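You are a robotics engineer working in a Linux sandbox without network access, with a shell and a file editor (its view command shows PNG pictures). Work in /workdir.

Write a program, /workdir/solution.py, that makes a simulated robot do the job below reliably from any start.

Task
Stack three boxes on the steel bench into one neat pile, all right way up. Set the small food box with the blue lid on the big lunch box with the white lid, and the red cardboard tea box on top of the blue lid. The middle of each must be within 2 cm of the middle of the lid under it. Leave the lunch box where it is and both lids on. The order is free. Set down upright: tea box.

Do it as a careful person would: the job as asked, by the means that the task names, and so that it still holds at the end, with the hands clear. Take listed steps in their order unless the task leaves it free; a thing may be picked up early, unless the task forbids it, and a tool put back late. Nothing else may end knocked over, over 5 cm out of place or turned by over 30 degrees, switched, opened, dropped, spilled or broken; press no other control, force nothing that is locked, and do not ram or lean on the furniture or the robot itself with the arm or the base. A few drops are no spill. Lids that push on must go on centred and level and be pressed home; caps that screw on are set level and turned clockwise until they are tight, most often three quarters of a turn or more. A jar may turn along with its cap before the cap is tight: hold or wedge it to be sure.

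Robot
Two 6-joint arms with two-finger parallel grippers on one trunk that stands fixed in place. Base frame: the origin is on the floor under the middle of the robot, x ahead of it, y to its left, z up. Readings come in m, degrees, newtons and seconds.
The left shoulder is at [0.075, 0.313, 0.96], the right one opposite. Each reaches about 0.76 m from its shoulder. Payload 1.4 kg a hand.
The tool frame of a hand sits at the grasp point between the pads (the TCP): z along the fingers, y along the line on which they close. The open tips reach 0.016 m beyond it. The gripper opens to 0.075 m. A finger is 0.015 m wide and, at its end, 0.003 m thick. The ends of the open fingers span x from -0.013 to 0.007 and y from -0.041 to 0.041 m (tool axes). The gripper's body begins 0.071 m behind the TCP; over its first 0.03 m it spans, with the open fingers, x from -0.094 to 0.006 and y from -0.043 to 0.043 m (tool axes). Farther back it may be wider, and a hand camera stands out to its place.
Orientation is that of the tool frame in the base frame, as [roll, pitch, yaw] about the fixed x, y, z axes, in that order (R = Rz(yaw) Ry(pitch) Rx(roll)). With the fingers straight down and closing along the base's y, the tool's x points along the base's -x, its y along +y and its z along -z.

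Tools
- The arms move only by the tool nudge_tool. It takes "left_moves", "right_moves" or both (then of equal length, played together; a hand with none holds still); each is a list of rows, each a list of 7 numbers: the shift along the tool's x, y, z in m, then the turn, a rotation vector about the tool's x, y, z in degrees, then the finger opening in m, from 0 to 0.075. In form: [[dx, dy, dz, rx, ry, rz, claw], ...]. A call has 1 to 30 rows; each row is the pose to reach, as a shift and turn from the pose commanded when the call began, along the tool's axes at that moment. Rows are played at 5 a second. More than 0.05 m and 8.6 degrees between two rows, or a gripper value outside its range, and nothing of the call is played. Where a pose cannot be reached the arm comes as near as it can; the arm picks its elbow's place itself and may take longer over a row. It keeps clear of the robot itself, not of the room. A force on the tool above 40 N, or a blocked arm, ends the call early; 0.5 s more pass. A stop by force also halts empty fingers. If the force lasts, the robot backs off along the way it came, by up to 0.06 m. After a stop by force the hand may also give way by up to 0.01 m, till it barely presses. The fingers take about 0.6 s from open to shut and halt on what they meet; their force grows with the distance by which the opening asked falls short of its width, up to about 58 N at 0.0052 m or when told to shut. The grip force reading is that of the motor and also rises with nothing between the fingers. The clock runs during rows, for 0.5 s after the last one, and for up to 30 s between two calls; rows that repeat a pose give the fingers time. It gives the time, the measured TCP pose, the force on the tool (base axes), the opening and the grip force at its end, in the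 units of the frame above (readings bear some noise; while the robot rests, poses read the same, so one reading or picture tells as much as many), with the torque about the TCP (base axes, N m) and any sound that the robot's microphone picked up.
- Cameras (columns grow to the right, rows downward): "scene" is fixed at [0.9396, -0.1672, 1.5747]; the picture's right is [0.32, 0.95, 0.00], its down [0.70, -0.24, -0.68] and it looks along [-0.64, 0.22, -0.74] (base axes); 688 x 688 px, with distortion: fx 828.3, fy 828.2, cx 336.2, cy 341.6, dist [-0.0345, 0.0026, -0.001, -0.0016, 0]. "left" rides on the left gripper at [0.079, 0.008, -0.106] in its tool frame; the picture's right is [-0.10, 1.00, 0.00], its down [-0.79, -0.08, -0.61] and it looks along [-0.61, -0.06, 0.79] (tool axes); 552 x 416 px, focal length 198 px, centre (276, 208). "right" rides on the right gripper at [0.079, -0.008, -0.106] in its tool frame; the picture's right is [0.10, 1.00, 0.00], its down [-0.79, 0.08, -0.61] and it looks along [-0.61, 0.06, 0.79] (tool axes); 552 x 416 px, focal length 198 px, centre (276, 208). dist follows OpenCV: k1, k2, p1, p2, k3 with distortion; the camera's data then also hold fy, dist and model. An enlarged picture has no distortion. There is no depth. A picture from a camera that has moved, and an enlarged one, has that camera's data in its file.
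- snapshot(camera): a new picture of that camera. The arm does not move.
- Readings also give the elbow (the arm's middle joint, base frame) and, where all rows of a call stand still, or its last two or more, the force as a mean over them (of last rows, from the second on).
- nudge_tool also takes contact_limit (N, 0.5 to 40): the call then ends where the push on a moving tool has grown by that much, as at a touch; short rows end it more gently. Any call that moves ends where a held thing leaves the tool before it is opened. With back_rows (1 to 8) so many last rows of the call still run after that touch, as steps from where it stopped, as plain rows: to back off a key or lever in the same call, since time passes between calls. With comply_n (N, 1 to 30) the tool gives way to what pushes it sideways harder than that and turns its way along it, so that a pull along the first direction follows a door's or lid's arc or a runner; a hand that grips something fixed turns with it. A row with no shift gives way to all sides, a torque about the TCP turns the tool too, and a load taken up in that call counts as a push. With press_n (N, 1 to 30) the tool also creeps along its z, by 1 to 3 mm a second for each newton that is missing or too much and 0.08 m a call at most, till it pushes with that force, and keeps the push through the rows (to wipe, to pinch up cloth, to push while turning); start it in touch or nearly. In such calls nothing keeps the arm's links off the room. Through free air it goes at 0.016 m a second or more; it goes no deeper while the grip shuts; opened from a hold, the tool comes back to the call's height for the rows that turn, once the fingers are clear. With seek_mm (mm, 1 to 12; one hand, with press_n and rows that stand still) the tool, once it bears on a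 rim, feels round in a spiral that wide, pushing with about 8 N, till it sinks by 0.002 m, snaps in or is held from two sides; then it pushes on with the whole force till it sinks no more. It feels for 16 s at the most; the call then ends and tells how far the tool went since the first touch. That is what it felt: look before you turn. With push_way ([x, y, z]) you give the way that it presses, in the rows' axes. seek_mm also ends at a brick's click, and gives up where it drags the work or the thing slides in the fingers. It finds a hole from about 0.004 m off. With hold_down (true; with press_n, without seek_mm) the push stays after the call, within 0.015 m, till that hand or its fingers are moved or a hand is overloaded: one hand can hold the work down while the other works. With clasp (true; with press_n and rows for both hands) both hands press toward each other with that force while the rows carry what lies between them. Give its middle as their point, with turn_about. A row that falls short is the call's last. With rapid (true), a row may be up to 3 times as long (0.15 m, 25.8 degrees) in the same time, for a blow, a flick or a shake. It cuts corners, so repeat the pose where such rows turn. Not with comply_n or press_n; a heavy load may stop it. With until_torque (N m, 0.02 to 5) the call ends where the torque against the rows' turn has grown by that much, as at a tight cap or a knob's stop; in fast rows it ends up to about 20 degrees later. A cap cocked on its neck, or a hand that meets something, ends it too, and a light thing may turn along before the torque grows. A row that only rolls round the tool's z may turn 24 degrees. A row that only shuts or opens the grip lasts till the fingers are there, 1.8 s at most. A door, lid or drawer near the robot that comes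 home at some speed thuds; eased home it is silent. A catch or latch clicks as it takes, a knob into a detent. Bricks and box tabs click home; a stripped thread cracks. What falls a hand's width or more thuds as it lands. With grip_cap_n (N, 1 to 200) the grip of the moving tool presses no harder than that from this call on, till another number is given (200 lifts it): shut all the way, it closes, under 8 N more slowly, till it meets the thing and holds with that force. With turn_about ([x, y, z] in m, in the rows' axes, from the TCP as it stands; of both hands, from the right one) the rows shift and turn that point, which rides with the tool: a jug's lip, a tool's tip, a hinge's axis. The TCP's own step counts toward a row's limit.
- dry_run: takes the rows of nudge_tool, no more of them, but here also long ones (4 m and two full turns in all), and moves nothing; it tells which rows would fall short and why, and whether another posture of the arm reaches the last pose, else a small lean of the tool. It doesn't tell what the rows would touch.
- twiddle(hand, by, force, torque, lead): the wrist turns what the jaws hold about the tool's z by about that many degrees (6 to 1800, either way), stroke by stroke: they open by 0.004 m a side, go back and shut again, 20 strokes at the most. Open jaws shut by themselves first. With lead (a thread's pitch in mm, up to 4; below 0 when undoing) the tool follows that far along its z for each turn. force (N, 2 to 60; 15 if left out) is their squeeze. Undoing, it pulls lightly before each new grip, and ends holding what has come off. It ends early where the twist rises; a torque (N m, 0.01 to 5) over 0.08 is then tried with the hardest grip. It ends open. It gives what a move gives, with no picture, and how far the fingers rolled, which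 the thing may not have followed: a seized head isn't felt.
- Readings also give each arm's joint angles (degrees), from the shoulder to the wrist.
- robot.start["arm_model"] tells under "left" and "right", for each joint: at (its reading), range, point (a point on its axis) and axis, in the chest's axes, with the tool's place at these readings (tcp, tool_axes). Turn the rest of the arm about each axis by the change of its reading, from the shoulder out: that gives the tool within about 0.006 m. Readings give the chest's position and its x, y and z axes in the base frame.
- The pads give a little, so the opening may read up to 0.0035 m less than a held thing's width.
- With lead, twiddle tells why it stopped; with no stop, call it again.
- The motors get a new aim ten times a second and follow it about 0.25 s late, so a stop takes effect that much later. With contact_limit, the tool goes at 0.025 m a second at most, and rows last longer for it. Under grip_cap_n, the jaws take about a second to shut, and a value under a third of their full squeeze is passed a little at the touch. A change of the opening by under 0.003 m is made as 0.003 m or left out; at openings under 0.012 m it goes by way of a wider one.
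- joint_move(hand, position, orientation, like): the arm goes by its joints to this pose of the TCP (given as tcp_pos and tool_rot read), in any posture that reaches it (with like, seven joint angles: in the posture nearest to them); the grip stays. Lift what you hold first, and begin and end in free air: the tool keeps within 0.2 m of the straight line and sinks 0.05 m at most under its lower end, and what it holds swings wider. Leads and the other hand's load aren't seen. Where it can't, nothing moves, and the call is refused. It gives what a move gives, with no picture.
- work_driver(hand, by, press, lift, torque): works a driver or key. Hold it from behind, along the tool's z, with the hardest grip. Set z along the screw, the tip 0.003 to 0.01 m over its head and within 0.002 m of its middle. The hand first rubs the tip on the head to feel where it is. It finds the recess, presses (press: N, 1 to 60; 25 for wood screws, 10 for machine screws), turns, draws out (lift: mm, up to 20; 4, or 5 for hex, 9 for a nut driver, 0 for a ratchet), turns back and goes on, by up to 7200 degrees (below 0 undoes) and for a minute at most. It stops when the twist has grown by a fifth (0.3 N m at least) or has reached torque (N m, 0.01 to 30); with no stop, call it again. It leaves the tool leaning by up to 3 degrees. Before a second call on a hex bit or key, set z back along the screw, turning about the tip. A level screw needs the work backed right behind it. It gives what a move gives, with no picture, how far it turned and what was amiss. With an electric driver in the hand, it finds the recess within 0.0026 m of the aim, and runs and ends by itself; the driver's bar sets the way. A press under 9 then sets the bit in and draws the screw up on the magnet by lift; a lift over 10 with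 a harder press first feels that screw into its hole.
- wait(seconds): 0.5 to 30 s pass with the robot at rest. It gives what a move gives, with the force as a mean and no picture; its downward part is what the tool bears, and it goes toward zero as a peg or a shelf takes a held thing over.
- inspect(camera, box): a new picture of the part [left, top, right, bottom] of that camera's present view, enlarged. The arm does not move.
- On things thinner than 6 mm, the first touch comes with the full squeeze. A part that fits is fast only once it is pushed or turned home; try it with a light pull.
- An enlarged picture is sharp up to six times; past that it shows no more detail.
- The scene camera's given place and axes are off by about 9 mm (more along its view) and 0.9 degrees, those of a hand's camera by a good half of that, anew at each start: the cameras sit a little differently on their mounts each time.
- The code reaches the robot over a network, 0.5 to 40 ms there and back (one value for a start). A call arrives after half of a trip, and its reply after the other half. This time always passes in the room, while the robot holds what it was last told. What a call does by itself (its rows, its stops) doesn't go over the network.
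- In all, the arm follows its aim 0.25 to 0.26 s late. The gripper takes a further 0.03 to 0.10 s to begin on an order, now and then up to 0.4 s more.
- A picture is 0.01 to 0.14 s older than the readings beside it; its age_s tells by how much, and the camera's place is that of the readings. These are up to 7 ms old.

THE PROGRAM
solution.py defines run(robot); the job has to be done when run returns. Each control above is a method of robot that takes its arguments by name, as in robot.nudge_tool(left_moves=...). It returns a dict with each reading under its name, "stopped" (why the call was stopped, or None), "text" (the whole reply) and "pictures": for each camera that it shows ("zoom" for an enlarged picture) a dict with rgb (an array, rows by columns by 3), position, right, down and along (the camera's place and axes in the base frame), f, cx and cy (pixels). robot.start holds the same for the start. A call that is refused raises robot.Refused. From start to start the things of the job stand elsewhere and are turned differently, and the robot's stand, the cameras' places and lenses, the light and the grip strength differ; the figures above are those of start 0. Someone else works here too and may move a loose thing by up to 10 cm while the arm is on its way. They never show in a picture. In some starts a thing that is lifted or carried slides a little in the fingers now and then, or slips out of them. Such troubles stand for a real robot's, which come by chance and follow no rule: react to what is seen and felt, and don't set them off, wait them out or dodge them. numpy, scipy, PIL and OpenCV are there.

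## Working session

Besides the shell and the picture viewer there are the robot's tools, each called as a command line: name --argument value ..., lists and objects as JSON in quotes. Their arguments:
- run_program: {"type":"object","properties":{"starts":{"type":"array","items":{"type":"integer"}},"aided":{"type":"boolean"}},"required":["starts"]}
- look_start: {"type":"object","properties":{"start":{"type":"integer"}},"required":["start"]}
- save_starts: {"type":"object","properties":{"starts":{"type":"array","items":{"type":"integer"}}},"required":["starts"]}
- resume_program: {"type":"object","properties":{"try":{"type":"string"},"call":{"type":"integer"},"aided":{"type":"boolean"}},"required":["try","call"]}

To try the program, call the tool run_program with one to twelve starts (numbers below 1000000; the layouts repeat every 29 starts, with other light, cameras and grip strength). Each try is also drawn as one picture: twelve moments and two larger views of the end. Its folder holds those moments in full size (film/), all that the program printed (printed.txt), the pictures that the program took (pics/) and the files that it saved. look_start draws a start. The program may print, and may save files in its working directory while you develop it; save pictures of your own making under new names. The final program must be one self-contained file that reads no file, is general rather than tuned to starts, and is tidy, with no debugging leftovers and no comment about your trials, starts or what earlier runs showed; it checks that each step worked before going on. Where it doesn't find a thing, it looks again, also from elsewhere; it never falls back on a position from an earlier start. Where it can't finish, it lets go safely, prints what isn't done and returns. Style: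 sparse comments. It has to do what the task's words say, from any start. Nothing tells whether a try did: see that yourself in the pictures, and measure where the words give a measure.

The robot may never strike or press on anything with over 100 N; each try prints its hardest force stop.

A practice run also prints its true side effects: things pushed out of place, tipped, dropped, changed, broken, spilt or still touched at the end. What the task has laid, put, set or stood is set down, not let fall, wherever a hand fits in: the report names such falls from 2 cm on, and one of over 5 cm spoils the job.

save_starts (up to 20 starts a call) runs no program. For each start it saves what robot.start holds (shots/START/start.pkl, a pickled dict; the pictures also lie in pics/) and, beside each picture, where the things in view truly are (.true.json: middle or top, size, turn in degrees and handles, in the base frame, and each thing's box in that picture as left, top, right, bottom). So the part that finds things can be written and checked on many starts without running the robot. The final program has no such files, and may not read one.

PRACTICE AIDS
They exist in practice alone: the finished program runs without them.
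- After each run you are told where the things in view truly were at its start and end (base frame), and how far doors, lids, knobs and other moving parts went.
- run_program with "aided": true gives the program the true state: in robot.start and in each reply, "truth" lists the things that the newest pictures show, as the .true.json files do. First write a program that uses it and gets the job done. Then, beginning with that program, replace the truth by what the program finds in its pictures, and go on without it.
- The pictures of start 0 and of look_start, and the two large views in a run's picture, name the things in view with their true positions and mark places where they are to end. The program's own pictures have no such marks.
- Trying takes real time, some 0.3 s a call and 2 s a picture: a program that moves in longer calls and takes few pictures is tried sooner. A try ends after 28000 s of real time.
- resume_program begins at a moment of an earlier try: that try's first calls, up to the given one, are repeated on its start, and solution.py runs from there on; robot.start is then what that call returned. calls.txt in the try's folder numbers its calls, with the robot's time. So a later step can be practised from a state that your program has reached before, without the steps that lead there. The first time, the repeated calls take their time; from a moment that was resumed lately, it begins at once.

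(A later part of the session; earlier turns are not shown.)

```bash
cd /workdir && ls && cat build.sh && wc -l src/*.py && diff -r /tmp/src_bak_031 src
```

```text
base.py
build.sh
dev.py
ed.py
exp.py
kin.py
lg
log.txt
mkprobe.py
mont.py
pics
rep.py
runs
shots
show_truth.py
sm
solution.py
src
start0
t1.py
t10.py
t11.py
t12.py
t13.py
t14.py
t15.py
t16.py
t17.py
t18.py
t19.py
t2.py
t20.py
t21.py
t22.py
t23.py
t24.py
t25.py
t26.py
t27.py
t28.py
t29.py
t3.py
t30.py
t31.py
t32.py
t33.py
t34.py
t35.py
t36.py
t37.py
t38.py
t39.py
t3b.py
t4.py
t40.py
t41.py
t42.py
t5.py
t6.py
t7.py
t8.py
t9.py
v
#!/bin/bash
cd /workdir
cat src/head.py src/vision.py src/arms.py src/job.py > solution.py
if [ "$1" = debug ]; then sed "s/__EMU__/$2/" src/debug.py >> solution.py; fi
  227 src/arms.py
  168 src/debug.py
   70 src/head.py
  524 src/job.py
  406 src/vision.py
 1395 total
diff -r /tmp/src_bak_031/arms.py src/arms.py
21a22
>         self.heard = ""
31a33
>         self.heard += str(reply.get("heard") or "")
diff -r /tmp/src_bak_031/debug.py src/debug.py
24c24
<     _S["t"] = a[0]["time_s"]; _S["F"] = a[0][self.hand + "_wrist_force"]; _S["q"] = a[0][self.hand + "_joint angles"]
---
>     _S["t"] = a[0]["time_s"]; _S["F"] = a[0][self.hand + "_wrist_force"]; _S["q"] = a[0][self.hand + "_joint angles"]; _S["T_"] = a[0][self.hand + "_ft_torque"]
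27c27
<         if "sound" in line.lower() or "short" in line.lower(): L("TEXT", line[:200], [k for k in a[0] if not k.startswith(("left", "right"))])
---
>         if "heard" in line.lower() or "short" in line.lower(): L("TEXT", line[:200], [k for k in a[0] if "hear" in k], a[0].get("heard"))
113c113
< _wrap(Arm, "shift", lambda s, a, k, r: L("    shift", np.round(a[0] * 1000), "->", np.round(s.pose.p * 1000, 1), "lag", np.round((s.aim.p - s.read.p) * 1000), "F", _S["F"]))
---
> _wrap(Arm, "shift", lambda s, a, k, r: L("    shift", np.round(a[0] * 1000), "->", np.round(s.pose.p * 1000, 1), "lag", np.round((s.aim.p - s.read.p) * 1000), "F", _S["F"], "read z %.4f tilt %.1f w %.4f" % (s.read.p[2], s.read.tilt, s.width), "T", _S["T_"]))
diff -r /tmp/src_bak_031/job.py src/job.py
180a181
>         self.lid_loose = False
406a408,410
>         if name == FOOD:
>             # A grip that fades slowly can pry the lid off, so the jaws let go at once.
>             arm.claw = grip.widths[1]
453a458,477
> 
>     def press_lid(self, force):
>         """Push on the middle of the blue lid with the shut fingers, as steeply as the arm allows."""
>         arm = self.arms[GRIPS[FOOD].hand]
>         self.watch(self.other(arm))
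>         top = seat(FOOD, self.at[FOOD]).p
>         heading = np.degrees(np.arctan2(*(top - arm.points[0])[1::-1]))
>         tools = (pointing(top, heading, lean) for lean in range(0, 41, 5))
>         tool = arm.first_reached(tool.shifted(UP * 0.02 - tool.R @ TIP) for tool in tools)
>         if tool is None:
>             raise Trouble("the blue lid is out of reach")
>         arm.swing(arm.eased(raised(tool, 15).shifted(UP * 0.09 - turn(UP * heading) @ [0.06, 0, 0])))
>         arm.move(arm.aim, 0.0, rest=3)
>         if not self.locate(arm, FOOD):
>             raise Trouble(f"the {FOOD} is not where it was")
>         arm.go(tool.shifted(seat(FOOD, self.at[FOOD]).p - top), 0.005)
>         arm.lower(arm.pose.p[2] - 0.02 - RECESS)
>         arm.heard = ""
>         arm.move(arm.aim, rest=14, press_n=force, push_way=(-arm.aim.R[2]).tolist())
>         self.lid_loose = "click" not in arm.heard
```

```bash
cd /workdir && cat src/head.py src/arms.py
```

```text
"""Stack the food box on the lunch box and the tea box on the food box."""
import copy
import itertools
from collections import namedtuple
from contextlib import suppress

import cv2
import numpy as np
from scipy.ndimage import gaussian_filter1d
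from scipy.spatial.transform import Rotation

BENCH = 0.80
HIGH = 1.04
OPEN = 0.075
SAG = 0.018
TIP = np.array([0.0, 0.0, 0.016])
UP = np.array([0.0, 0.0, 1.0])
HANDS = ("left", "right")


def turn(degrees):
    return Rotation.from_rotvec(degrees, degrees=True).as_matrix()


def rotvec(R):
    return Rotation.from_matrix(R).as_rotvec(degrees=True)


def wrap(angle, period=180.0):
    return (angle + period / 2) % period - period / 2


class Pose:
    def __init__(self, p, R=np.eye(3)):
        self.p, self.R = np.array(p, float), np.array(R, float)

    @classmethod
    def upright(cls, x, y, z, yaw):
        return cls([x, y, z], turn([0, 0, yaw]))

    def __mul__(self, other):
        return Pose(self(other.p), self.R @ other.R)

    def __call__(self, points):
        return np.asarray(points, float) @ self.R.T + self.p

    def inv(self):
        return Pose(-self.R.T @ self.p, self.R.T)

    def shifted(self, d):
        return Pose(self.p + d, self.R)

    def turned(self, R, about):
        return Pose(about + R @ (self.p - about), R @ self.R)

    def toward(self, other, share):
        return Pose(self.p + share * (other.p - self.p), turn(share * rotvec(other.R @ self.R.T)) @ self.R)

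    @property
    def yaw(self):
        return np.degrees(np.arctan2(self.R[1, 0], self.R[0, 0]))

    @property
    def tilt(self):
        return np.degrees(np.arccos(np.clip(self.R[2, 2], -1, 1)))


ORIGIN = Pose([0, 0, 0])




class Trouble(Exception):
    pass


class Arm:
    """One arm: its kinematics, the pose it is told (aim), the pose it reads and the pose it is seen to have."""

    JOINTS = [0, 1, 3, 4, 5, 6]

    def __init__(self, robot, hand):
        self.robot, self.hand, self.side = robot, hand, 1 if hand == "left" else -1
        start = robot.start
        model = start["arm_model"][hand]
        chest = Pose(start["chest position"], np.transpose(start["chest axes"]))
        self.zero, limits, points, axes = (np.array(model[k])[self.JOINTS] for k in ("at", "range", "point", "axis"))
        self.range = limits + [2, -2]
        self.range[2, 0] = 25
        self.points, self.axes = chest(points), axes @ chest.R.T
        self.tool = chest * Pose(model["tcp"], Rotation.from_matrix(np.transpose(model["tool_axes"])).as_matrix())
        self.heard = ""
        self.note(start)
        self.aim, self.claw = self.read, min(self.width, OPEN)
        self.offset, self.twist = np.zeros(3), np.eye(3)
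        self.mount = self.given_mount = self.read.inv() * View(start["pictures"][hand]).pose
        self.parked = False

    def note(self, reply):
        rpy = reply[self.hand + "_tool_rot"]
        self.read = Pose(reply[self.hand + "_tcp_pos"], Rotation.from_euler("xyz", rpy, degrees=True).as_matrix())
        self.width = reply[self.hand + "_width"]
        self.heard += str(reply.get("heard") or "")
        self.angles = np.array(reply[self.hand + "_joint angles"])[self.JOINTS]

    @property
    def pose(self):
        return self.truly(self.read)

    @pose.setter
    def pose(self, seen):
        self.offset, self.twist = seen.p - self.read.p, self.read.R.T @ seen.R

    def truly(self, reading):
        return Pose(reading.p + self.offset, reading.R @ self.twist)

    def reading(self, pose):
        """What the motors read with the tool truly at this pose."""
        return Pose(pose.p - self.offset, pose.R @ self.twist.T)

    def forward(self, angles):
        chain, points, axes = ORIGIN, [], []
        for point, axis, R in zip(self.points, self.axes, turn(self.axes * (angles - self.zero)[:, None])):
            points.append(chain(point)), axes.append(chain.R @ axis)
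            chain = chain * Pose(point - R @ point, R)
        return chain * self.tool, np.array(points), np.array(axes)

    def solve(self, pose):
        """Joint angles that bring the tool to a pose, or None."""
        goal = self.reading(pose)
        heading = -np.degrees(np.arctan2(*(goal.p - self.points[0])[1::-1]))
        angles = np.array([heading, 20, 110, 0, 90, 0], float)
        for _ in range(40):
            tool, points, axes = self.forward(angles)
            miss = np.concatenate([goal.p - tool.p, 0.2 * np.radians(rotvec(goal.R @ tool.R.T))])
            if np.linalg.norm(miss) < 0.001:
                return angles
            J = np.vstack([np.cross(axes, tool.p - points).T, 0.2 * axes.T])
            step = np.degrees(np.linalg.solve(J.T @ J + 1e-4 * np.eye(6), J.T @ miss))
            angles = np.clip(angles + step * min(1, 25 / np.abs(step).max()), *self.range.T)
        return None

    def clears_body(self, pose):
        """Whether the camera stays off the shoulder and off the bar that carries it."""
        x, y, z = self.reading(pose)(CAMERA.mean(0)) - self.points[0]
        return np.hypot(x, y) > (0.098 if z < 0.08 else 0.07) and (x > 0.127 or z > -0.024)

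    def reaches(self, *poses):
        return all(self.clears_body(pose) and self.solve(pose) is not None for pose in poses)

    def easier(self, pose):
        """The sense of a turn about the vertical that points the fingers more nearly away from the shoulder."""
        return np.sign(np.cross(pose.R[:, 2], pose.p - self.points[0])[2])

    def first_reached(self, poses):
        return next((pose for pose in poses if self.reaches(pose)), None)

    def eased(self, pose):
        """This pose or, if it is out of reach, one turned a little to another heading or lean."""
        angles = sorted(range(-42, 61, 6), key=lambda angle: abs(angle - 1))
        return self.first_reached(raised(pose.turned(turn(UP * angle * self.easier(pose)), pose.p), lean)
                                  for lean in (0, 12, 24) for angle in angles) or pose

    def command(self, control, aim, **arguments):
        try:
            reply = control(**arguments)
        except self.robot.Refused as refusal:
            raise Trouble(f"the {self.hand} arm can't go there ({refusal})") from None
        self.note(reply)
        stopped = reply["stopped"] or np.linalg.norm(aim.p - self.read.p) > 0.045 and "it fell short"
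        self.aim, self.parked = self.read if stopped or "out of reach" in reply["text"] else aim, False
        if stopped:
            raise Trouble(f"the {self.hand} arm was stopped ({stopped})")

    def move(self, aim, claw=None, speed=0.1, rest=1, **options):
        """Take the aim along a straight line, gently at both ends."""
        change = self.aim.inv() * aim
        claw = self.claw if claw is None else claw
        twist = rotvec(change.R)
        rows = int(np.ceil(max(np.linalg.norm(change.p) / (0.2 * speed), np.linalg.norm(twist) / 5, 1)))
        if rows + rest > 30:
            self.move(self.aim.toward(aim, 0.5), claw, speed, rest, **options)
            return self.move(aim, claw, speed, rest, **options)
        shares = [(1 - np.cos(np.pi * min(k / rows, 1))) / 2 for k in range(1, rows + rest + 1)]
        moves = [np.r_[change.p * s, twist * s, self.claw * (1 - s) + claw * s].round(5).tolist() for s in shares]
        self.claw = claw
        self.command(self.robot.nudge_tool, aim, **{self.hand + "_moves": moves}, **options)

    def shift(self, d, **options):
        self.move(self.aim.shifted(d), **options)

    def go(self, pose, tolerance=0.004, **options):
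        """Move straight to a pose, then make up for the distance by which the soft joints trail."""
        if np.linalg.norm(pose.p - self.pose.p) > 0.06:
            for between in [self.pose.toward(pose, share) for share in (0.25, 0.5, 0.75)]:
                if not self.reaches(between):
                    self.move(self.reading(self.eased(between)), **options)
        goal = self.reading(pose)
        way, lag = goal.p - self.read.p, self.aim.p - self.read.p
        lag[2] = lag[2] if abs(way[2]) < 0.002 or way[2] * lag[2] > 0 else 0.004 * np.sign(way[2])
        self.move(goal.shifted(np.clip(lag, [-0.003, -0.003, -0.018], [0.003, 0.003, 0.018])), **options)
        for _ in range(4):
            miss = goal.p - self.read.p
            if np.linalg.norm(miss) < tolerance:
                break
            lag = np.clip(self.aim.p + miss - goal.p, -0.025, 0.025)
            self.move(goal.shifted(lag), speed=0.04)

    def lower(self, z):
        """Sink in small steps toward a height at which something should bear the hand, till it stops following."""
        stalls = 0
        while self.pose.p[2] > z - 0.008 and stalls < 2 and self.read.p[2] - self.aim.p[2] < 0.025:
            before = self.pose.p[2]
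            self.shift(-UP * np.clip(before - z - 0.006, 0.004, 0.02), speed=0.02)
            stalled = before - self.pose.p[2] < 0.0015
            stalls += stalled * (1 if before < z + 0.012 else 0.3)

    def rise(self, z, slant=0.0):
        """Go straight up or, where the robot's own shoulder is in the way, slantwise ahead."""
        height = z - self.pose.p[2]
        try:
            if height > 0.02:
                self.move(self.reading(self.eased(self.pose.shifted([slant * height, 0, height]))))
        except Trouble:
            if slant:
                raise
            self.rise(z, 0.6)

    def swing(self, pose):
        """Go by the joints, through free air."""
        goal, angles = self.reading(pose), self.solve(pose)
        if angles is None:
            raise Trouble(f"the {self.hand} arm can't reach")
        self.command(self.robot.joint_move, goal, hand=self.hand, position=goal.p.tolist(),
                     orientation=Rotation.from_matrix(goal.R).as_euler("xyz", degrees=True).tolist(),
                     like=np.insert(angles, 2, 0).tolist())

    def park(self):
        if not self.parked:
            self.rise(HIGH)
            self.offset[2] = 0
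            self.swing(self.truly(pointing([0.20, 0.52 * self.side, HIGH], 60 * self.side, 12)))
            self.parked = True

    def outlook(self, point):
        """A pose from which the camera looks down at a point from the shoulder's side, past the fingers; or None."""
        heading = np.degrees(np.arctan2(*(point - self.points[0])[1::-1]))
        camera = np.append((point - turn(UP * heading) @ [0.29, 0, 0])[:2], BENCH + 0.33)
        tools = (pointing(camera, heading + 32 * self.side, lean) for lean in range(28, 53, 4))
        return self.first_reached(tool.shifted(-tool.R @ self.mount.p) for tool in tools)

    def view(self):
        view = View(self.robot.snapshot(camera=self.hand)["pictures"][self.hand])
        self.read = view.pose * self.given_mount.inv()
        view.pose, view.pivot = self.pose * self.mount, self.pose.p
        return view

    def hulls(self):
        return [self.pose(part) for part in hand_parts(self.width)]

    def links(self):
        joints, cube = self.forward(self.angles)[1][1:] + self.offset, block(*[(-0.04, 0.04)] * 3)
        return [np.vstack([a + cube, b + cube]) for a, b in zip(joints, joints[1:])]

    def calibrate(self):
        """Find where the camera sits on the hand from the outline of the open fingers, against changing backgrounds."""
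        brightest = 0
        for k, (x, y) in enumerate([(0.28, 0.20), (0.36, 0.16), (0.32, 0.28), (0.30, 0.10)]):
            self.swing(pointing([x, y * self.side, HIGH], -15 * self.side, 10))
            view, camera = self.view(), Body(self.given_mount, [0.005] * 3 + [0.6] * 3)
            brightest = view.rgb = np.maximum(brightest, view.rgb)
            counts = fit([(view, camera, finger(side, self.width), Body(ORIGIN)) for side in (-1, 1)])
            if k and min(map(support, counts)) > 0.4:
                self.mount = camera.pose
                return


def pointing(position, heading, lean, roll=0):
    """A tool pose whose fingers lean from straight down toward a heading, with the camera beneath them."""
    return Pose(position, turn([0, 0, heading]) @ turn([0, -lean, 0]) @ np.diag([-1.0, 1, -1]) @ turn([0, 0, roll]))


def raised(tool, angle):
    """A tool pose with the fingers turned in their own planes, away from the camera."""
    return tool * Pose([0, 0, 0], turn([0, -angle, 0]))


def clearance(tool, opening, things):
    """The least distance of a hand from the bench and from the given things."""
    points = tool([a + (b - a) * s for part in hand_parts(opening) + [CAMERA]
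                   for a, b in itertools.combinations(part, 2) for s in (0, 0.33, 0.67, 1)])
    least = points[:, 2].min() - BENCH
    for name, pose in things.items():
        local = pose.inv()(points)
        beside = outline_distance(local[:, :2], SHAPES[name].half + 0.002, 0.003 if name == TEA else CORNER)
        least = min(least, np.maximum(beside, local[:, 2] - SHAPES[name].height).min())
    return least
```

```bash
cd /workdir && cat src/job.py
```

```text
# choices: (tool pose, the box's pose in the jaws, cost); way and the tool poses are given in the box's own frame.
Grip = namedtuple("Grip", "hand opening force widths choices way stages vantage tilts")


def rim_grips():
    """The food box is wider than the jaws, so a nearly level hand pinches the rim of a long side."""
    tip = np.array([0.006, 0.012 - SHAPES[FOOD].half[1], SHAPES[FOOD].height - RIM / 2])
    for dip, heading in itertools.product(range(12, 41, 4), (60, 52, 72, 90, 42)):
        tool = pointing(tip, heading, 90 - dip, -90)
        flat = pointing(tip - [0, 0.003, 0], heading, 90, -90)
        cost = 0.0006 * max(dip - 24, 0) + 0.003 * (heading < 50)
        yield tool.shifted(-tool.R @ TIP), flat.shifted(-flat.R @ TIP).inv(), cost


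def straddle_grips():
    """The tea box narrows toward its top, so the fingers reach as far down its sides as there is room."""
    leans = (50, 54, 58, 42, 34, 26, 18)
    for higher, aside, lean in itertools.product((0, 0.008, 0.016, 0.023), (0, 0.003, -0.003), leans):
        tool = pointing([-0.025, 0, 0.040 + higher], 0, lean)
        yield tool.shifted([0, aside, 0]), tool.inv(), 0.35 * higher + 0.5 * abs(aside)


def rim_vantage(box, tool):
    return box * tool.shifted([0, -0.045, 0.11])


def straddle_vantage(box, tool):
    on_pile = box.p[2] > BENCH + 0.1
    return box * (pointing([-0.14, 0, 0.11], 0, 46) if on_pile else pointing([-0.095, 0, 0.165], 0, 32))


GRIPS = {
    FOOD: Grip(hand="left", opening=0.044, force=30, widths=(0.011, 0.026), choices=list(rim_grips()),
               way=lambda tool: np.array([0, 1.0, 0]), stages=(0.04, 0.024), vantage=rim_vantage,
               tilts=range(6, 34, 3)),
    TEA: Grip(hand="right", opening=OPEN, force=30, widths=(0.042, 0.069), choices=list(straddle_grips()),
              way=lambda tool: tool.R[:, 2], stages=(0.085, 0.056), vantage=straddle_vantage, tilts=(0, -4, 4)),
}
PILE = ((FOOD, LUNCH), (TEA, FOOD))
LEAST_QUALITY = {LUNCH: 0.35, FOOD: 0.3, TEA: 0.15}
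HALF_TURN = Pose.upright(0, 0, 0, 180)
FOOT = block((-0.07, 0.07), (-0.033, 0.033), (0,))
IN_JAWS = [0.008, 0.0015, 0.008, 2.5, 8, 2.5]
SLIDES = [(0, 0, 0), (0.012, 0, 0), (-0.012, 0, 0), (0, 0.012, 0), (0, -0.012, 0), (0, 0, 12), (0, 0, -12)]
STRAYS = block(*[np.arange(-3, 4) * 0.012] * 3)
STEADY = [0.002, 0.002, 1e-6, 1e-6, 1e-6, 1]
LOOSE = [0.006, 0.006, 1e-6, 1e-6, 1e-6, 2]
SCENE_SLACK = [0.012, 0.012, 0.025, 0.9, 0.9, 0.9]
HAND_SLACK = [1e-6, 1e-6, 0.006, 3, 3, 3]
FAR_SLACK = [0.015, 0.015, 0.01, 3, 3, 3]
NEAR_SLACK = [0.003, 0.003, 0.004, 0.8, 0.8, 0.8]
HOLDING_SLACK = [0.010, 0.010, 0.006, 3, 3, 3]
HOVER = 0.022
AHEAD = np.array([0.48, 0.0, BENCH])


def seat(name, pose):
    """Where a box stands when it is set squarely on the lid of this one."""
    return pose.shifted(UP * (SHAPES[name].height - (RECESS if name == LUNCH else 0)))


def beside(name, pose, other):
    """How far the middle of another thing lies outside the outline of this one."""
    return outline_distance(pose.inv()(other.p)[:2], SHAPES[name].half, CORNER)


def apart(a, b):
    return np.linalg.norm((a.p - b.p)[:2])


def difference(a, b):
    """How far the ends of a box lie apart in two of its poses, roughly."""
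    return np.linalg.norm(a.p - b.p) + 0.0012 * abs(wrap(a.yaw - b.yaw))


def in_front(view, name, pose, things):
    """The hulls of the other things that may hide a part of this one."""
    def hides(other):
        if abs(other.p[2] - pose.p[2]) > 0.03:
            return other.p[2] > pose.p[2]
        return apart(other, view.pose) < apart(pose, view.pose)

    return [other(SHAPES[n].points) for n, other in things.items() if n != name and hides(other)]


def track(views, name, things, reach):
    """Look for a box within some reach of where it is expected, giving that place the benefit of the doubt."""
    shape, guess = SHAPES[name], things[name]
    views = [view.without(in_front(view, name, guess, things)) for view in views]
    best = match(views, shape, around(guess, 0.012, 0.012))
    if all(view.slack is FIXED for view in views):
        best = better(match(views, shape, [guess], FINE), best, 1.2)
    if best.quality < LEAST_QUALITY[name] + 0.25:
        guesses = around(guess, reach, 0.02, (0,) if reach < 0.06 else range(-45, 46, 15))
        best = better(best, match(views, shape, shortlist(views, shape, guesses, 50 if name == LUNCH else 20)), 1.3)
    return best


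def search(views, name, lids, last):
    """Look all over the pictures for a box that stands on the bench or on one of the given lids."""
    shape, best = SHAPES[name], Match()
    views = [view.without([]) for view in views]
    for view in views if name != TEA else []:
        cover = sum(likeness(colour, view.rgb) > 0.6 for colour in {"blue", "red"} - {shape.colour})
        cover = cv2.morphologyEx(cover.astype(np.uint8), cv2.MORPH_OPEN, np.ones((5, 5), np.uint8))
        view.free *= cv2.dilate(cover, np.ones((3, 3), np.uint8)) == 0
    for under in [None, *lids]:
        base = BENCH if under is None else seat(under, lids[under]).p[2]
        guesses = [seat(under, lids[under])] if under else []
        for view in views:
            if name == TEA:
                guesses += shortlist(views, shape, find_tea(view, base), 6)
            else:
                guesses += find_lid(view, shape, base, last.p if name == LUNCH and last else None)
        for guess in guesses:
            near = [n for n, pose in lids.items() if beside(n, pose, guess) < (0 if under == n else 0.02)]
            if (near[-1] if near else None) == under:
                masked = [view.without(in_front(view, name, guess, lids)) for view in views]
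                best = better(best, match(masked, shape, [guess]))
    return best


def scan(views, expected):
    """The boxes that the pictures show."""
    found = {}
    for k, name in enumerate(SHAPES):
        things = {**expected, **found}
        best = track(views, name, things, 0.04) if name in expected else Match()
        if best.quality < LEAST_QUALITY[name] + 0.2:
            lids = {n: things[n] for n in list(SHAPES)[:k] if n in things}
            best = better(best, search(views, name, lids, expected.get(name)), 1.3)
        if best.quality > LEAST_QUALITY[name]:
            found[name] = best.pose
    return found


def unhidden(view, things):
    """For each box, the view with the others that stand in front of it masked out."""
    return {name: view.without(in_front(view, name, pose, things)) for name, pose in things.items()}


def refine(view, camera, things, reaches, anchor=None):
    """Fit a camera and the standing boxes together, of which one may be held in place.

    Returns the boxes' poses and the counts of their outlines.
    """
    slack = LOOSE if anchor in things else ON_PLANE
    bodies = {name: Body(pose, FIXED if name == anchor else slack) for name, pose in things.items()}
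    counts = fit([(masked, camera, SHAPES[name], bodies[name])
                  for name, masked in unhidden(view.at(camera.pose), things).items()], reaches)
    return {name: body.pose for name, body in bodies.items()}, counts


def align(view, things, anchor, slack, span=12):
    """The pose of a hand's camera at which known boxes fit its picture best, or None; and how well the anchor fits."""
    def standing_out(guess):
        return sum(contrast(masked, SHAPES[n], things[n]) for n, masked in unhidden(view.at(guess), things).items())

    angles = itertools.product(range(-span, span + 1, 2), repeat=2)
    guesses = [view.pose * Pose([0, 0, 0], turn([a, b, 0])) for a, b in angles]
    least, best = 0.3, (None, 0.0)
    for guess in [view.pose] + sorted(guesses, key=standing_out)[-10:]:
        camera = Body(guess, slack, pivot=view.pivot, likeliest=view.pose)
        refine(view, camera, things, WIDE[:3], anchor)
        counts = refine(view, camera, things, (0.005, 0.003, 0.003), anchor)[1]
        if support(counts) > least:
            least, best = support(counts), (camera.pose, support(counts[list(things).index(anchor)]))
    return best


class Job:
    """The boxes' poses are kept in the scene camera's frame; each arm knows how it stands to that frame."""

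    def __init__(self, robot):
        self.robot = robot
        self.arms = {hand: Arm(robot, hand) for hand in HANDS}
        self.at, self.seen, self.failed_grips = {}, {}, []
        self.scene = self.watcher = self.held = self.gripped = self.way_out = None
        self.lid_loose = False

    def prepare(self):
        for arm in self.arms.values():
            arm.rise(HIGH - 0.02)
            arm.move(arm.aim, OPEN, rest=3)
        for arm in reversed(self.arms.values()):
            arm.calibrate()
            arm.park()
        view = self.look()[0]
        self.at, camera = scan([view], {}), Body(view.pose, SCENE_SLACK)
        if self.at:
            self.at = refine(view, camera, self.at, WIDE[1:])[0]
        self.scene = camera.pose

    def other(self, arm):
        return self.arms["left" if arm.hand == "right" else "right"]

    def hand_view(self, arm):
        other = self.other(arm)
        return arm.view().without(arm.hulls() + ([] if other.parked else other.hulls() + other.links()))

    def look(self):
        """Pictures from the cameras that stand still, with the arms masked out."""
        view = View(self.robot.snapshot(camera="scene")["pictures"]["scene"])
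        view.pose = self.scene or view.pose
        view = view.without([hull for arm in self.arms.values() for hull in arm.hulls() + arm.links()])
        return [view] + ([self.hand_view(self.watcher)] if self.watcher else [])

    def outlook(self, arm, aside):
        return arm.outlook((self.at[LUNCH].p if LUNCH in self.at else AHEAD) + [0, aside * arm.side, 0])

    def watch(self, arm, aside=0.0):
        """Make a hand the second steady camera, and tie it to the scene by the boxes that both see."""
        pose = self.outlook(arm, aside)
        if pose and self.watcher is arm and apart(pose, arm.pose) < 0.06:
            return
        self.watcher = None
        for each in self.arms.values():
            each.park()
        self.notice(scan(self.look(), self.at))
        pose = self.outlook(arm, aside)
        if pose is None:
            return
        arm.swing(pose)
        arm.move(arm.aim, 0.02, rest=3)
        close = self.hand_view(arm)
        camera = self.at and align(close, self.at, min(self.at, key=list(SHAPES).index), FAR_SLACK)[0]
        if camera:
            arm.pose, self.watcher = camera * arm.mount.inv(), arm
        else:
            close.slack = HAND_SLACK
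            self.notice(scan([close], self.at))
            arm.park()

    def notice(self, found):
        """Take note of the boxes that are new or have moved."""
        self.at.update({name: pose for name, pose in found.items()
                        if name not in self.at or difference(pose, self.at[name]) > 0.012})

    def survey(self):
        """Find all boxes; a missing one is looked for from elsewhere."""
        for aside, hand in itertools.product((0, 0.2, -0.08), ("right", "left")):
            with suppress(Trouble):
                self.watch(self.arms[hand], aside)
            self.seen = scan(self.look(), self.at)
            self.at.update(self.seen)
            if len(self.seen) == len(SHAPES):
                return
        raise Trouble("no upright " + " or ".join(name for name in SHAPES if name not in self.seen) + " is to be seen")

    def follow(self, views, name):
        """Take note if the steady cameras show that a standing box has moved. Returns how well they see it."""
        best = track(views, name, self.at, 0.13)
        if best.quality > LEAST_QUALITY[name]:
            self.notice({name: best.pose})
        return best.quality

    def locate(self, arm, name):
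        """Measure the hand against the boxes from above. Returns whether the named one is where it was expected."""
        before = self.at[name]
        self.follow(self.look(), name)
        close = self.hand_view(arm)
        camera = align(close, self.at, name, FAR_SLACK)[0] or close.pose
        arm.pose = camera * arm.mount.inv()
        return self.follow([close.at(camera)], name) > LEAST_QUALITY[name] and difference(self.at[name], before) < 0.02

    def home_in(self, arm, name):
        """Correct the hand's pose from close by, where its camera tells less about distance and heading."""
        before = self.at[name]
        self.follow(self.look(), name)
        camera, quality = align(self.hand_view(arm), self.at, name, NEAR_SLACK, span=6)
        if quality < LEAST_QUALITY[name] or difference(self.at[name], before) > 0.02:
            raise Trouble(f"the {name} has moved")
        arm.pose = camera * arm.mount.inv()

    def check_hold(self, arm, name, under=None):
        """Measure how a box sits in the jaws and where it is, and find the lid that it is going to."""
        views, close = self.look(), arm.view()
        if not self.holds(arm, name):
            raise Trouble(f"the {name} left the fingers")
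        shape, self.at[name] = SHAPES[name], arm.pose * self.held
        if under and self.follow(views, under) < LEAST_QUALITY[under] / 2:
            raise Trouble(f"the {under} is not where it was")
        jaws = close.without(arm.hulls()[-2 if name == TEA else 0:])
        standing = {n: view for n, view in unhidden(close.without(arm.hulls()), self.at).items() if n != name}
        places = shortlist(views, shape, [self.at[name].shifted(d) for d in STRAYS], 4)
        guesses = [(arm.pose, Pose([dx, 0, dz], turn([0, angle, 0])) * self.held) for dx, dz, angle in SLIDES]
        fits = []
        for tool, held in guesses + [(place * self.held.inv(), self.held) for place in places]:
            hand = Body(tool, HOLDING_SLACK, likeliest=arm.pose.shifted(-UP * arm.offset[2] / 2))
            box, eye = Body(held, IN_JAWS, hand, TIP / 2, self.gripped), Body(arm.mount, FIXED, hand)
            counts = fit([(jaws, eye, shape, box)] + [(view, view.camera(), shape, box) for view in views]
                         + [(view, eye, SHAPES[n], Body(self.at[n], STEADY if n == under else LOOSE))
                            for n, view in standing.items()])
            fits.append((support(counts) * (1 if fits else 1.05), support(counts[1:]), hand.pose, box.local))
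        quality, confirmed, hand, held = max(fits, key=lambda result: result[0])
        if under and confirmed < 0.2:
            raise Trouble(f"the {name} is not to be seen over its place")
        if quality > 0.3:
            arm.pose, self.held = hand, held
        self.at[name] = arm.pose * self.held

    def holds(self, arm, name):
        least, most = GRIPS[name].widths
        return arm.claw == 0 and least < arm.width < most

    def plan_setting(self, name, held, goal, hover=HOVER):
        """Tool poses with the box just touching its place and with it standing, as square as the arm allows.

        Also returns by how many degrees they are out of square.
        """
        grip, arm = GRIPS[name], self.arms[GRIPS[name].hand]
        outward = goal.p - arm.points[0]
        goal = max(goal, goal * HALF_TURN, key=lambda box: (box * held.inv()).R[:2, 2] @ outward[:2])
        easier = arm.easier(goal * held.inv())
        for twist, tilt in sorted(itertools.product(range(0, 41, 5), grip.tilts), key=lambda t: t[0] + 2 * abs(t[1])):
            box = goal * Pose.upright(0, 0, 0, twist * easier)
            flat = box * held.inv()
            axis = np.cross(UP, flat.R[:, 2])
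            tilted = box.turned(turn(axis * tilt / np.linalg.norm(axis)), box(UP * held.inv().p[2]))
            tool = tilted.shifted(UP * (goal.p[2] - tilted(FOOT)[:, 2].min())) * held.inv()
            stood = tool.shifted(UP * (flat.p[2] - tool.p[2]))
            if arm.reaches(tool.shifted(UP * (hover + SAG)), stood):
                return tool, stood, twist + abs(tilt)
        raise Trouble(f"the place for the {name} is out of reach")

    def plan_grip(self, name, goal):
        """The tool's pose on the box and the box's pose in the jaws, for a grip that also serves at the goal."""
        grip, arm = GRIPS[name], self.arms[GRIPS[name].hand]
        others = {n: pose for n, pose in self.at.items() if n != name}
        outward = self.at[name].p - arm.points[0]
        least, best = np.inf, None
        for (tool, held, cost), box in itertools.product(grip.choices, (self.at[name], self.at[name] * HALF_TURN)):
            cost += 0.002 * sum(np.allclose(held.R, failed.R) for failed in self.failed_grips)
            poses = [box * tool, box * tool.shifted(-grip.way(tool) * grip.stages[1])]
            if cost > least - 0.0005 or poses[0].R[:2, 2] @ outward[:2] < 0 or not arm.reaches(*poses):
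                continue
            room = min(clearance(pose, grip.opening, others) for pose in poses)
            try:
                skew = self.plan_setting(name, held, goal)[2]
            except Trouble:
                continue
            cost += max(0.006 - room, 0) + 0.0003 * max(skew - 2 * grip.tilts[0], 0)
            if room > -0.010 and cost < least:
                least, best = cost, (box, tool, held)
        if best is None:
            raise Trouble(f"the hand can't get at the {name}")
        self.at[name], tool, held = best
        return tool, held

    def pick(self, name, goal):
        grip, arm = GRIPS[name], self.arms[GRIPS[name].hand]
        for higher in (0, 0.02, 0.045):
            tool, held = self.plan_grip(name, goal)
            vantage = grip.vantage(self.at[name], tool).shifted(UP * higher)
            if arm.parked:
                arm.swing(arm.eased(vantage.shifted(UP * max(HIGH - vantage.p[2], 0))))
            arm.go(arm.eased(vantage), 0.01, claw=grip.opening)
            if self.locate(arm, name):
                break
        else:
            raise Trouble(f"the {name} is not where it was")
        way = grip.way(tool)
        self.way_out = -self.at[name].R @ way
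        self.failed_grips.append(held)
        for back in grip.stages:
            arm.go(arm.eased(self.at[name] * tool.shifted(-way * back)), 0.003)
            self.home_in(arm, name)
        arm.go(self.at[name] * tool.shifted(-way * back * 0.8), 0.003)
        arm.go(self.at[name] * tool, 0.006, speed=0.03)
        arm.move(arm.aim, 0.0, rest=7, grip_cap_n=grip.force)
        if not self.holds(arm, name):
            raise Trouble(f"the fingers missed the {name}")
        self.held = self.gripped = self.failed_grips.pop()

    def lift(self, arm, z):
        """Raise the held box till its lowest corner is at this height."""
        low = (arm.pose * self.held)(FOOT)[:, 2].min()
        if low < z - 0.005:
            arm.go(arm.pose.shifted(UP * (z - low)), 0.008, speed=0.07)

    def carry(self, name, under, goal):
        """Bring the held box over its place, checking on both. Returns the place."""
        arm = self.arms[GRIPS[name].hand]
        clear = max(pose.p[2] + SHAPES[n].height for n, pose in self.at.items() if n not in (name, TEA)) + 0.04
        self.lift(arm, clear)
        hover = max(clear - goal.p[2], HOVER)
        tool = self.plan_setting(name, self.held, goal, hover)[0].shifted(UP * hover)
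        for _ in range(6):
            arm.go(tool, 0.004)
            self.check_hold(arm, name, under)
            goal = seat(under, self.at[under]) if under else goal
            tool = self.plan_setting(name, self.held, goal)[0].shifted(UP * HOVER)
            if apart(tool, arm.pose) < 0.005 and np.linalg.norm(rotvec(tool.R @ arm.pose.R.T)) < 6:
                break
        return goal

    def set_down(self, name, goal):
        grip, arm = GRIPS[name], self.arms[GRIPS[name].hand]
        box = arm.pose * self.held
        arm.shift((goal.p - box(UP * self.held.inv().p[2])) * [1, 1, 0] - UP * 0.005, speed=0.02)
        box = arm.pose * self.held
        arm.lower(arm.pose.p[2] - box(FOOT)[:, 2].min() + goal.p[2])
        way = box.R @ grip.way(self.held.inv())
        self.way_out = -np.append(way[:2], 0) / np.linalg.norm(way[:2])
        drop = np.clip(arm.pose.p[2] - goal.p[2] - self.held.inv().p[2], 0, 0.03)
        if name == FOOD:
            # A grip that fades slowly can pry the lid off, so the jaws let go at once.
            arm.claw = grip.widths[1]
        arm.move(arm.aim.shifted(-UP * drop), grip.opening, speed=0.012, rest=3)
        self.at[name], self.held = Pose.upright(*goal.p, box.yaw), None

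    def withdraw(self, name):
        grip, arm = GRIPS[name], self.arms[GRIPS[name].hand]
        way, self.held, self.way_out = self.way_out, None, None
        if arm.claw < grip.opening:
            arm.move(arm.aim, grip.opening, rest=3)
        if way is not None:
            start, far = arm.pose, way * (grip.stages[0] + 0.005) + UP * 0.005
            exits = [raised(start.shifted(far), 0)]
            if name == TEA:
                exits += [raised(start.shifted(d), lean) for lean in (10, 20) for d in (far, UP * 0.055)]
            clear = next((pose for pose in exits if arm.reaches(pose, pose.shifted(UP * 0.01))), exits[0])
            arm.go(start.shifted((clear.p - start.p) / 4), 0.005, speed=0.03)
            arm.go(clear, 0.02, speed=0.06)
        arm.park()

    def put_back(self, name, origin):
        """Return a box that is still in the jaws to where it stood or, failing that, lower it where it is."""
        arm = self.arms[GRIPS[name].hand]
        with suppress(Trouble):
            arm.move(arm.aim, rest=4)
            if self.holds(arm, name):
                return self.set_down(name, self.carry(name, None, origin))
        with suppress(Trouble):
            if self.holds(arm, name):
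                arm.lower(BENCH + self.held.inv().p[2])
        self.at[name] = origin

    def transfer(self, name, under, goal):
        """Set a box on the lid of another or, with no lid named, at a place on the bench."""
        arm = self.arms[GRIPS[name].hand]
        with suppress(Trouble):
            self.watch(self.other(arm))
        try:
            self.pick(name, goal)
            origin, self.way_out = self.at[name], None
            try:
                self.lift(arm, origin.p[2] + 0.02)
                self.check_hold(arm, name)
                self.set_down(name, self.carry(name, under, goal))
            except Trouble:
                self.put_back(name, origin)
                raise
        finally:
            self.withdraw(name)

    def press_lid(self, force):
        """Push on the middle of the blue lid with the shut fingers, as steeply as the arm allows."""
        arm = self.arms[GRIPS[FOOD].hand]
        self.watch(self.other(arm))
        top = seat(FOOD, self.at[FOOD]).p
        heading = np.degrees(np.arctan2(*(top - arm.points[0])[1::-1]))
        tools = (pointing(top, heading, lean) for lean in range(0, 41, 5))
        tool = arm.first_reached(tool.shifted(UP * 0.02 - tool.R @ TIP) for tool in tools)
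        if tool is None:
            raise Trouble("the blue lid is out of reach")
        arm.swing(arm.eased(raised(tool, 15).shifted(UP * 0.09 - turn(UP * heading) @ [0.06, 0, 0])))
        arm.move(arm.aim, 0.0, rest=3)
        if not self.locate(arm, FOOD):
            raise Trouble(f"the {FOOD} is not where it was")
        arm.go(tool.shifted(seat(FOOD, self.at[FOOD]).p - top), 0.005)
        arm.lower(arm.pose.p[2] - 0.02 - RECESS)
        arm.heard = ""
        arm.move(arm.aim, rest=14, press_n=force, push_way=(-arm.aim.R[2]).tolist())
        self.lid_loose = "click" not in arm.heard

    def offset(self, name, under):
        """How far a box was last seen from the middle of the lid it stands on; infinite if it stands elsewhere."""
        if name not in self.seen or under not in self.seen:
            return np.inf
        goal = seat(under, self.seen[under])
        return apart(self.seen[name], goal) if abs(self.seen[name].p[2] - goal.p[2]) < 0.01 else np.inf

    def next_move(self, tries):
        """The box to move next and the lid it goes on, if any."""
        covered = self.offset(TEA, FOOD) < np.inf
        if self.offset(FOOD, LUNCH) > (0.018 if covered or tries[FOOD] > 2 else 0.013):
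            return (TEA, None) if covered else (FOOD, LUNCH)
        if self.offset(TEA, FOOD) > (0.018 if tries[TEA] > 2 else 0.013):
            return TEA, FOOD
        return None, None

    def stack(self):
        self.prepare()
        self.survey()
        tries, tea_home = {FOOD: 0, TEA: 0}, self.at[TEA]
        for _ in range(8):
            name, under = self.next_move(tries)
            if name is None:
                return
            tries[name] += 1
            try:
                self.transfer(name, under, seat(under, self.at[under]) if under else tea_home)
            except Trouble as trouble:
                print(f"Looking again: {trouble}.")
            self.survey()


def run(robot):
    job = Job(robot)
    try:
        job.stack()
    except Trouble as trouble:
        print(f"Giving up: {trouble}.")
    for arm in job.arms.values():
        with suppress(Trouble):
            arm.park()
    for name, under in PILE:
        if job.offset(name, under) < 0.02:
            print(f"Done: the {name} stands on the {under}, {job.offset(name, under) * 1000:.0f} mm from the middle.")
        else:
            print(f"Not done: the {name} does not stand on the middle of the {under}.")
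```

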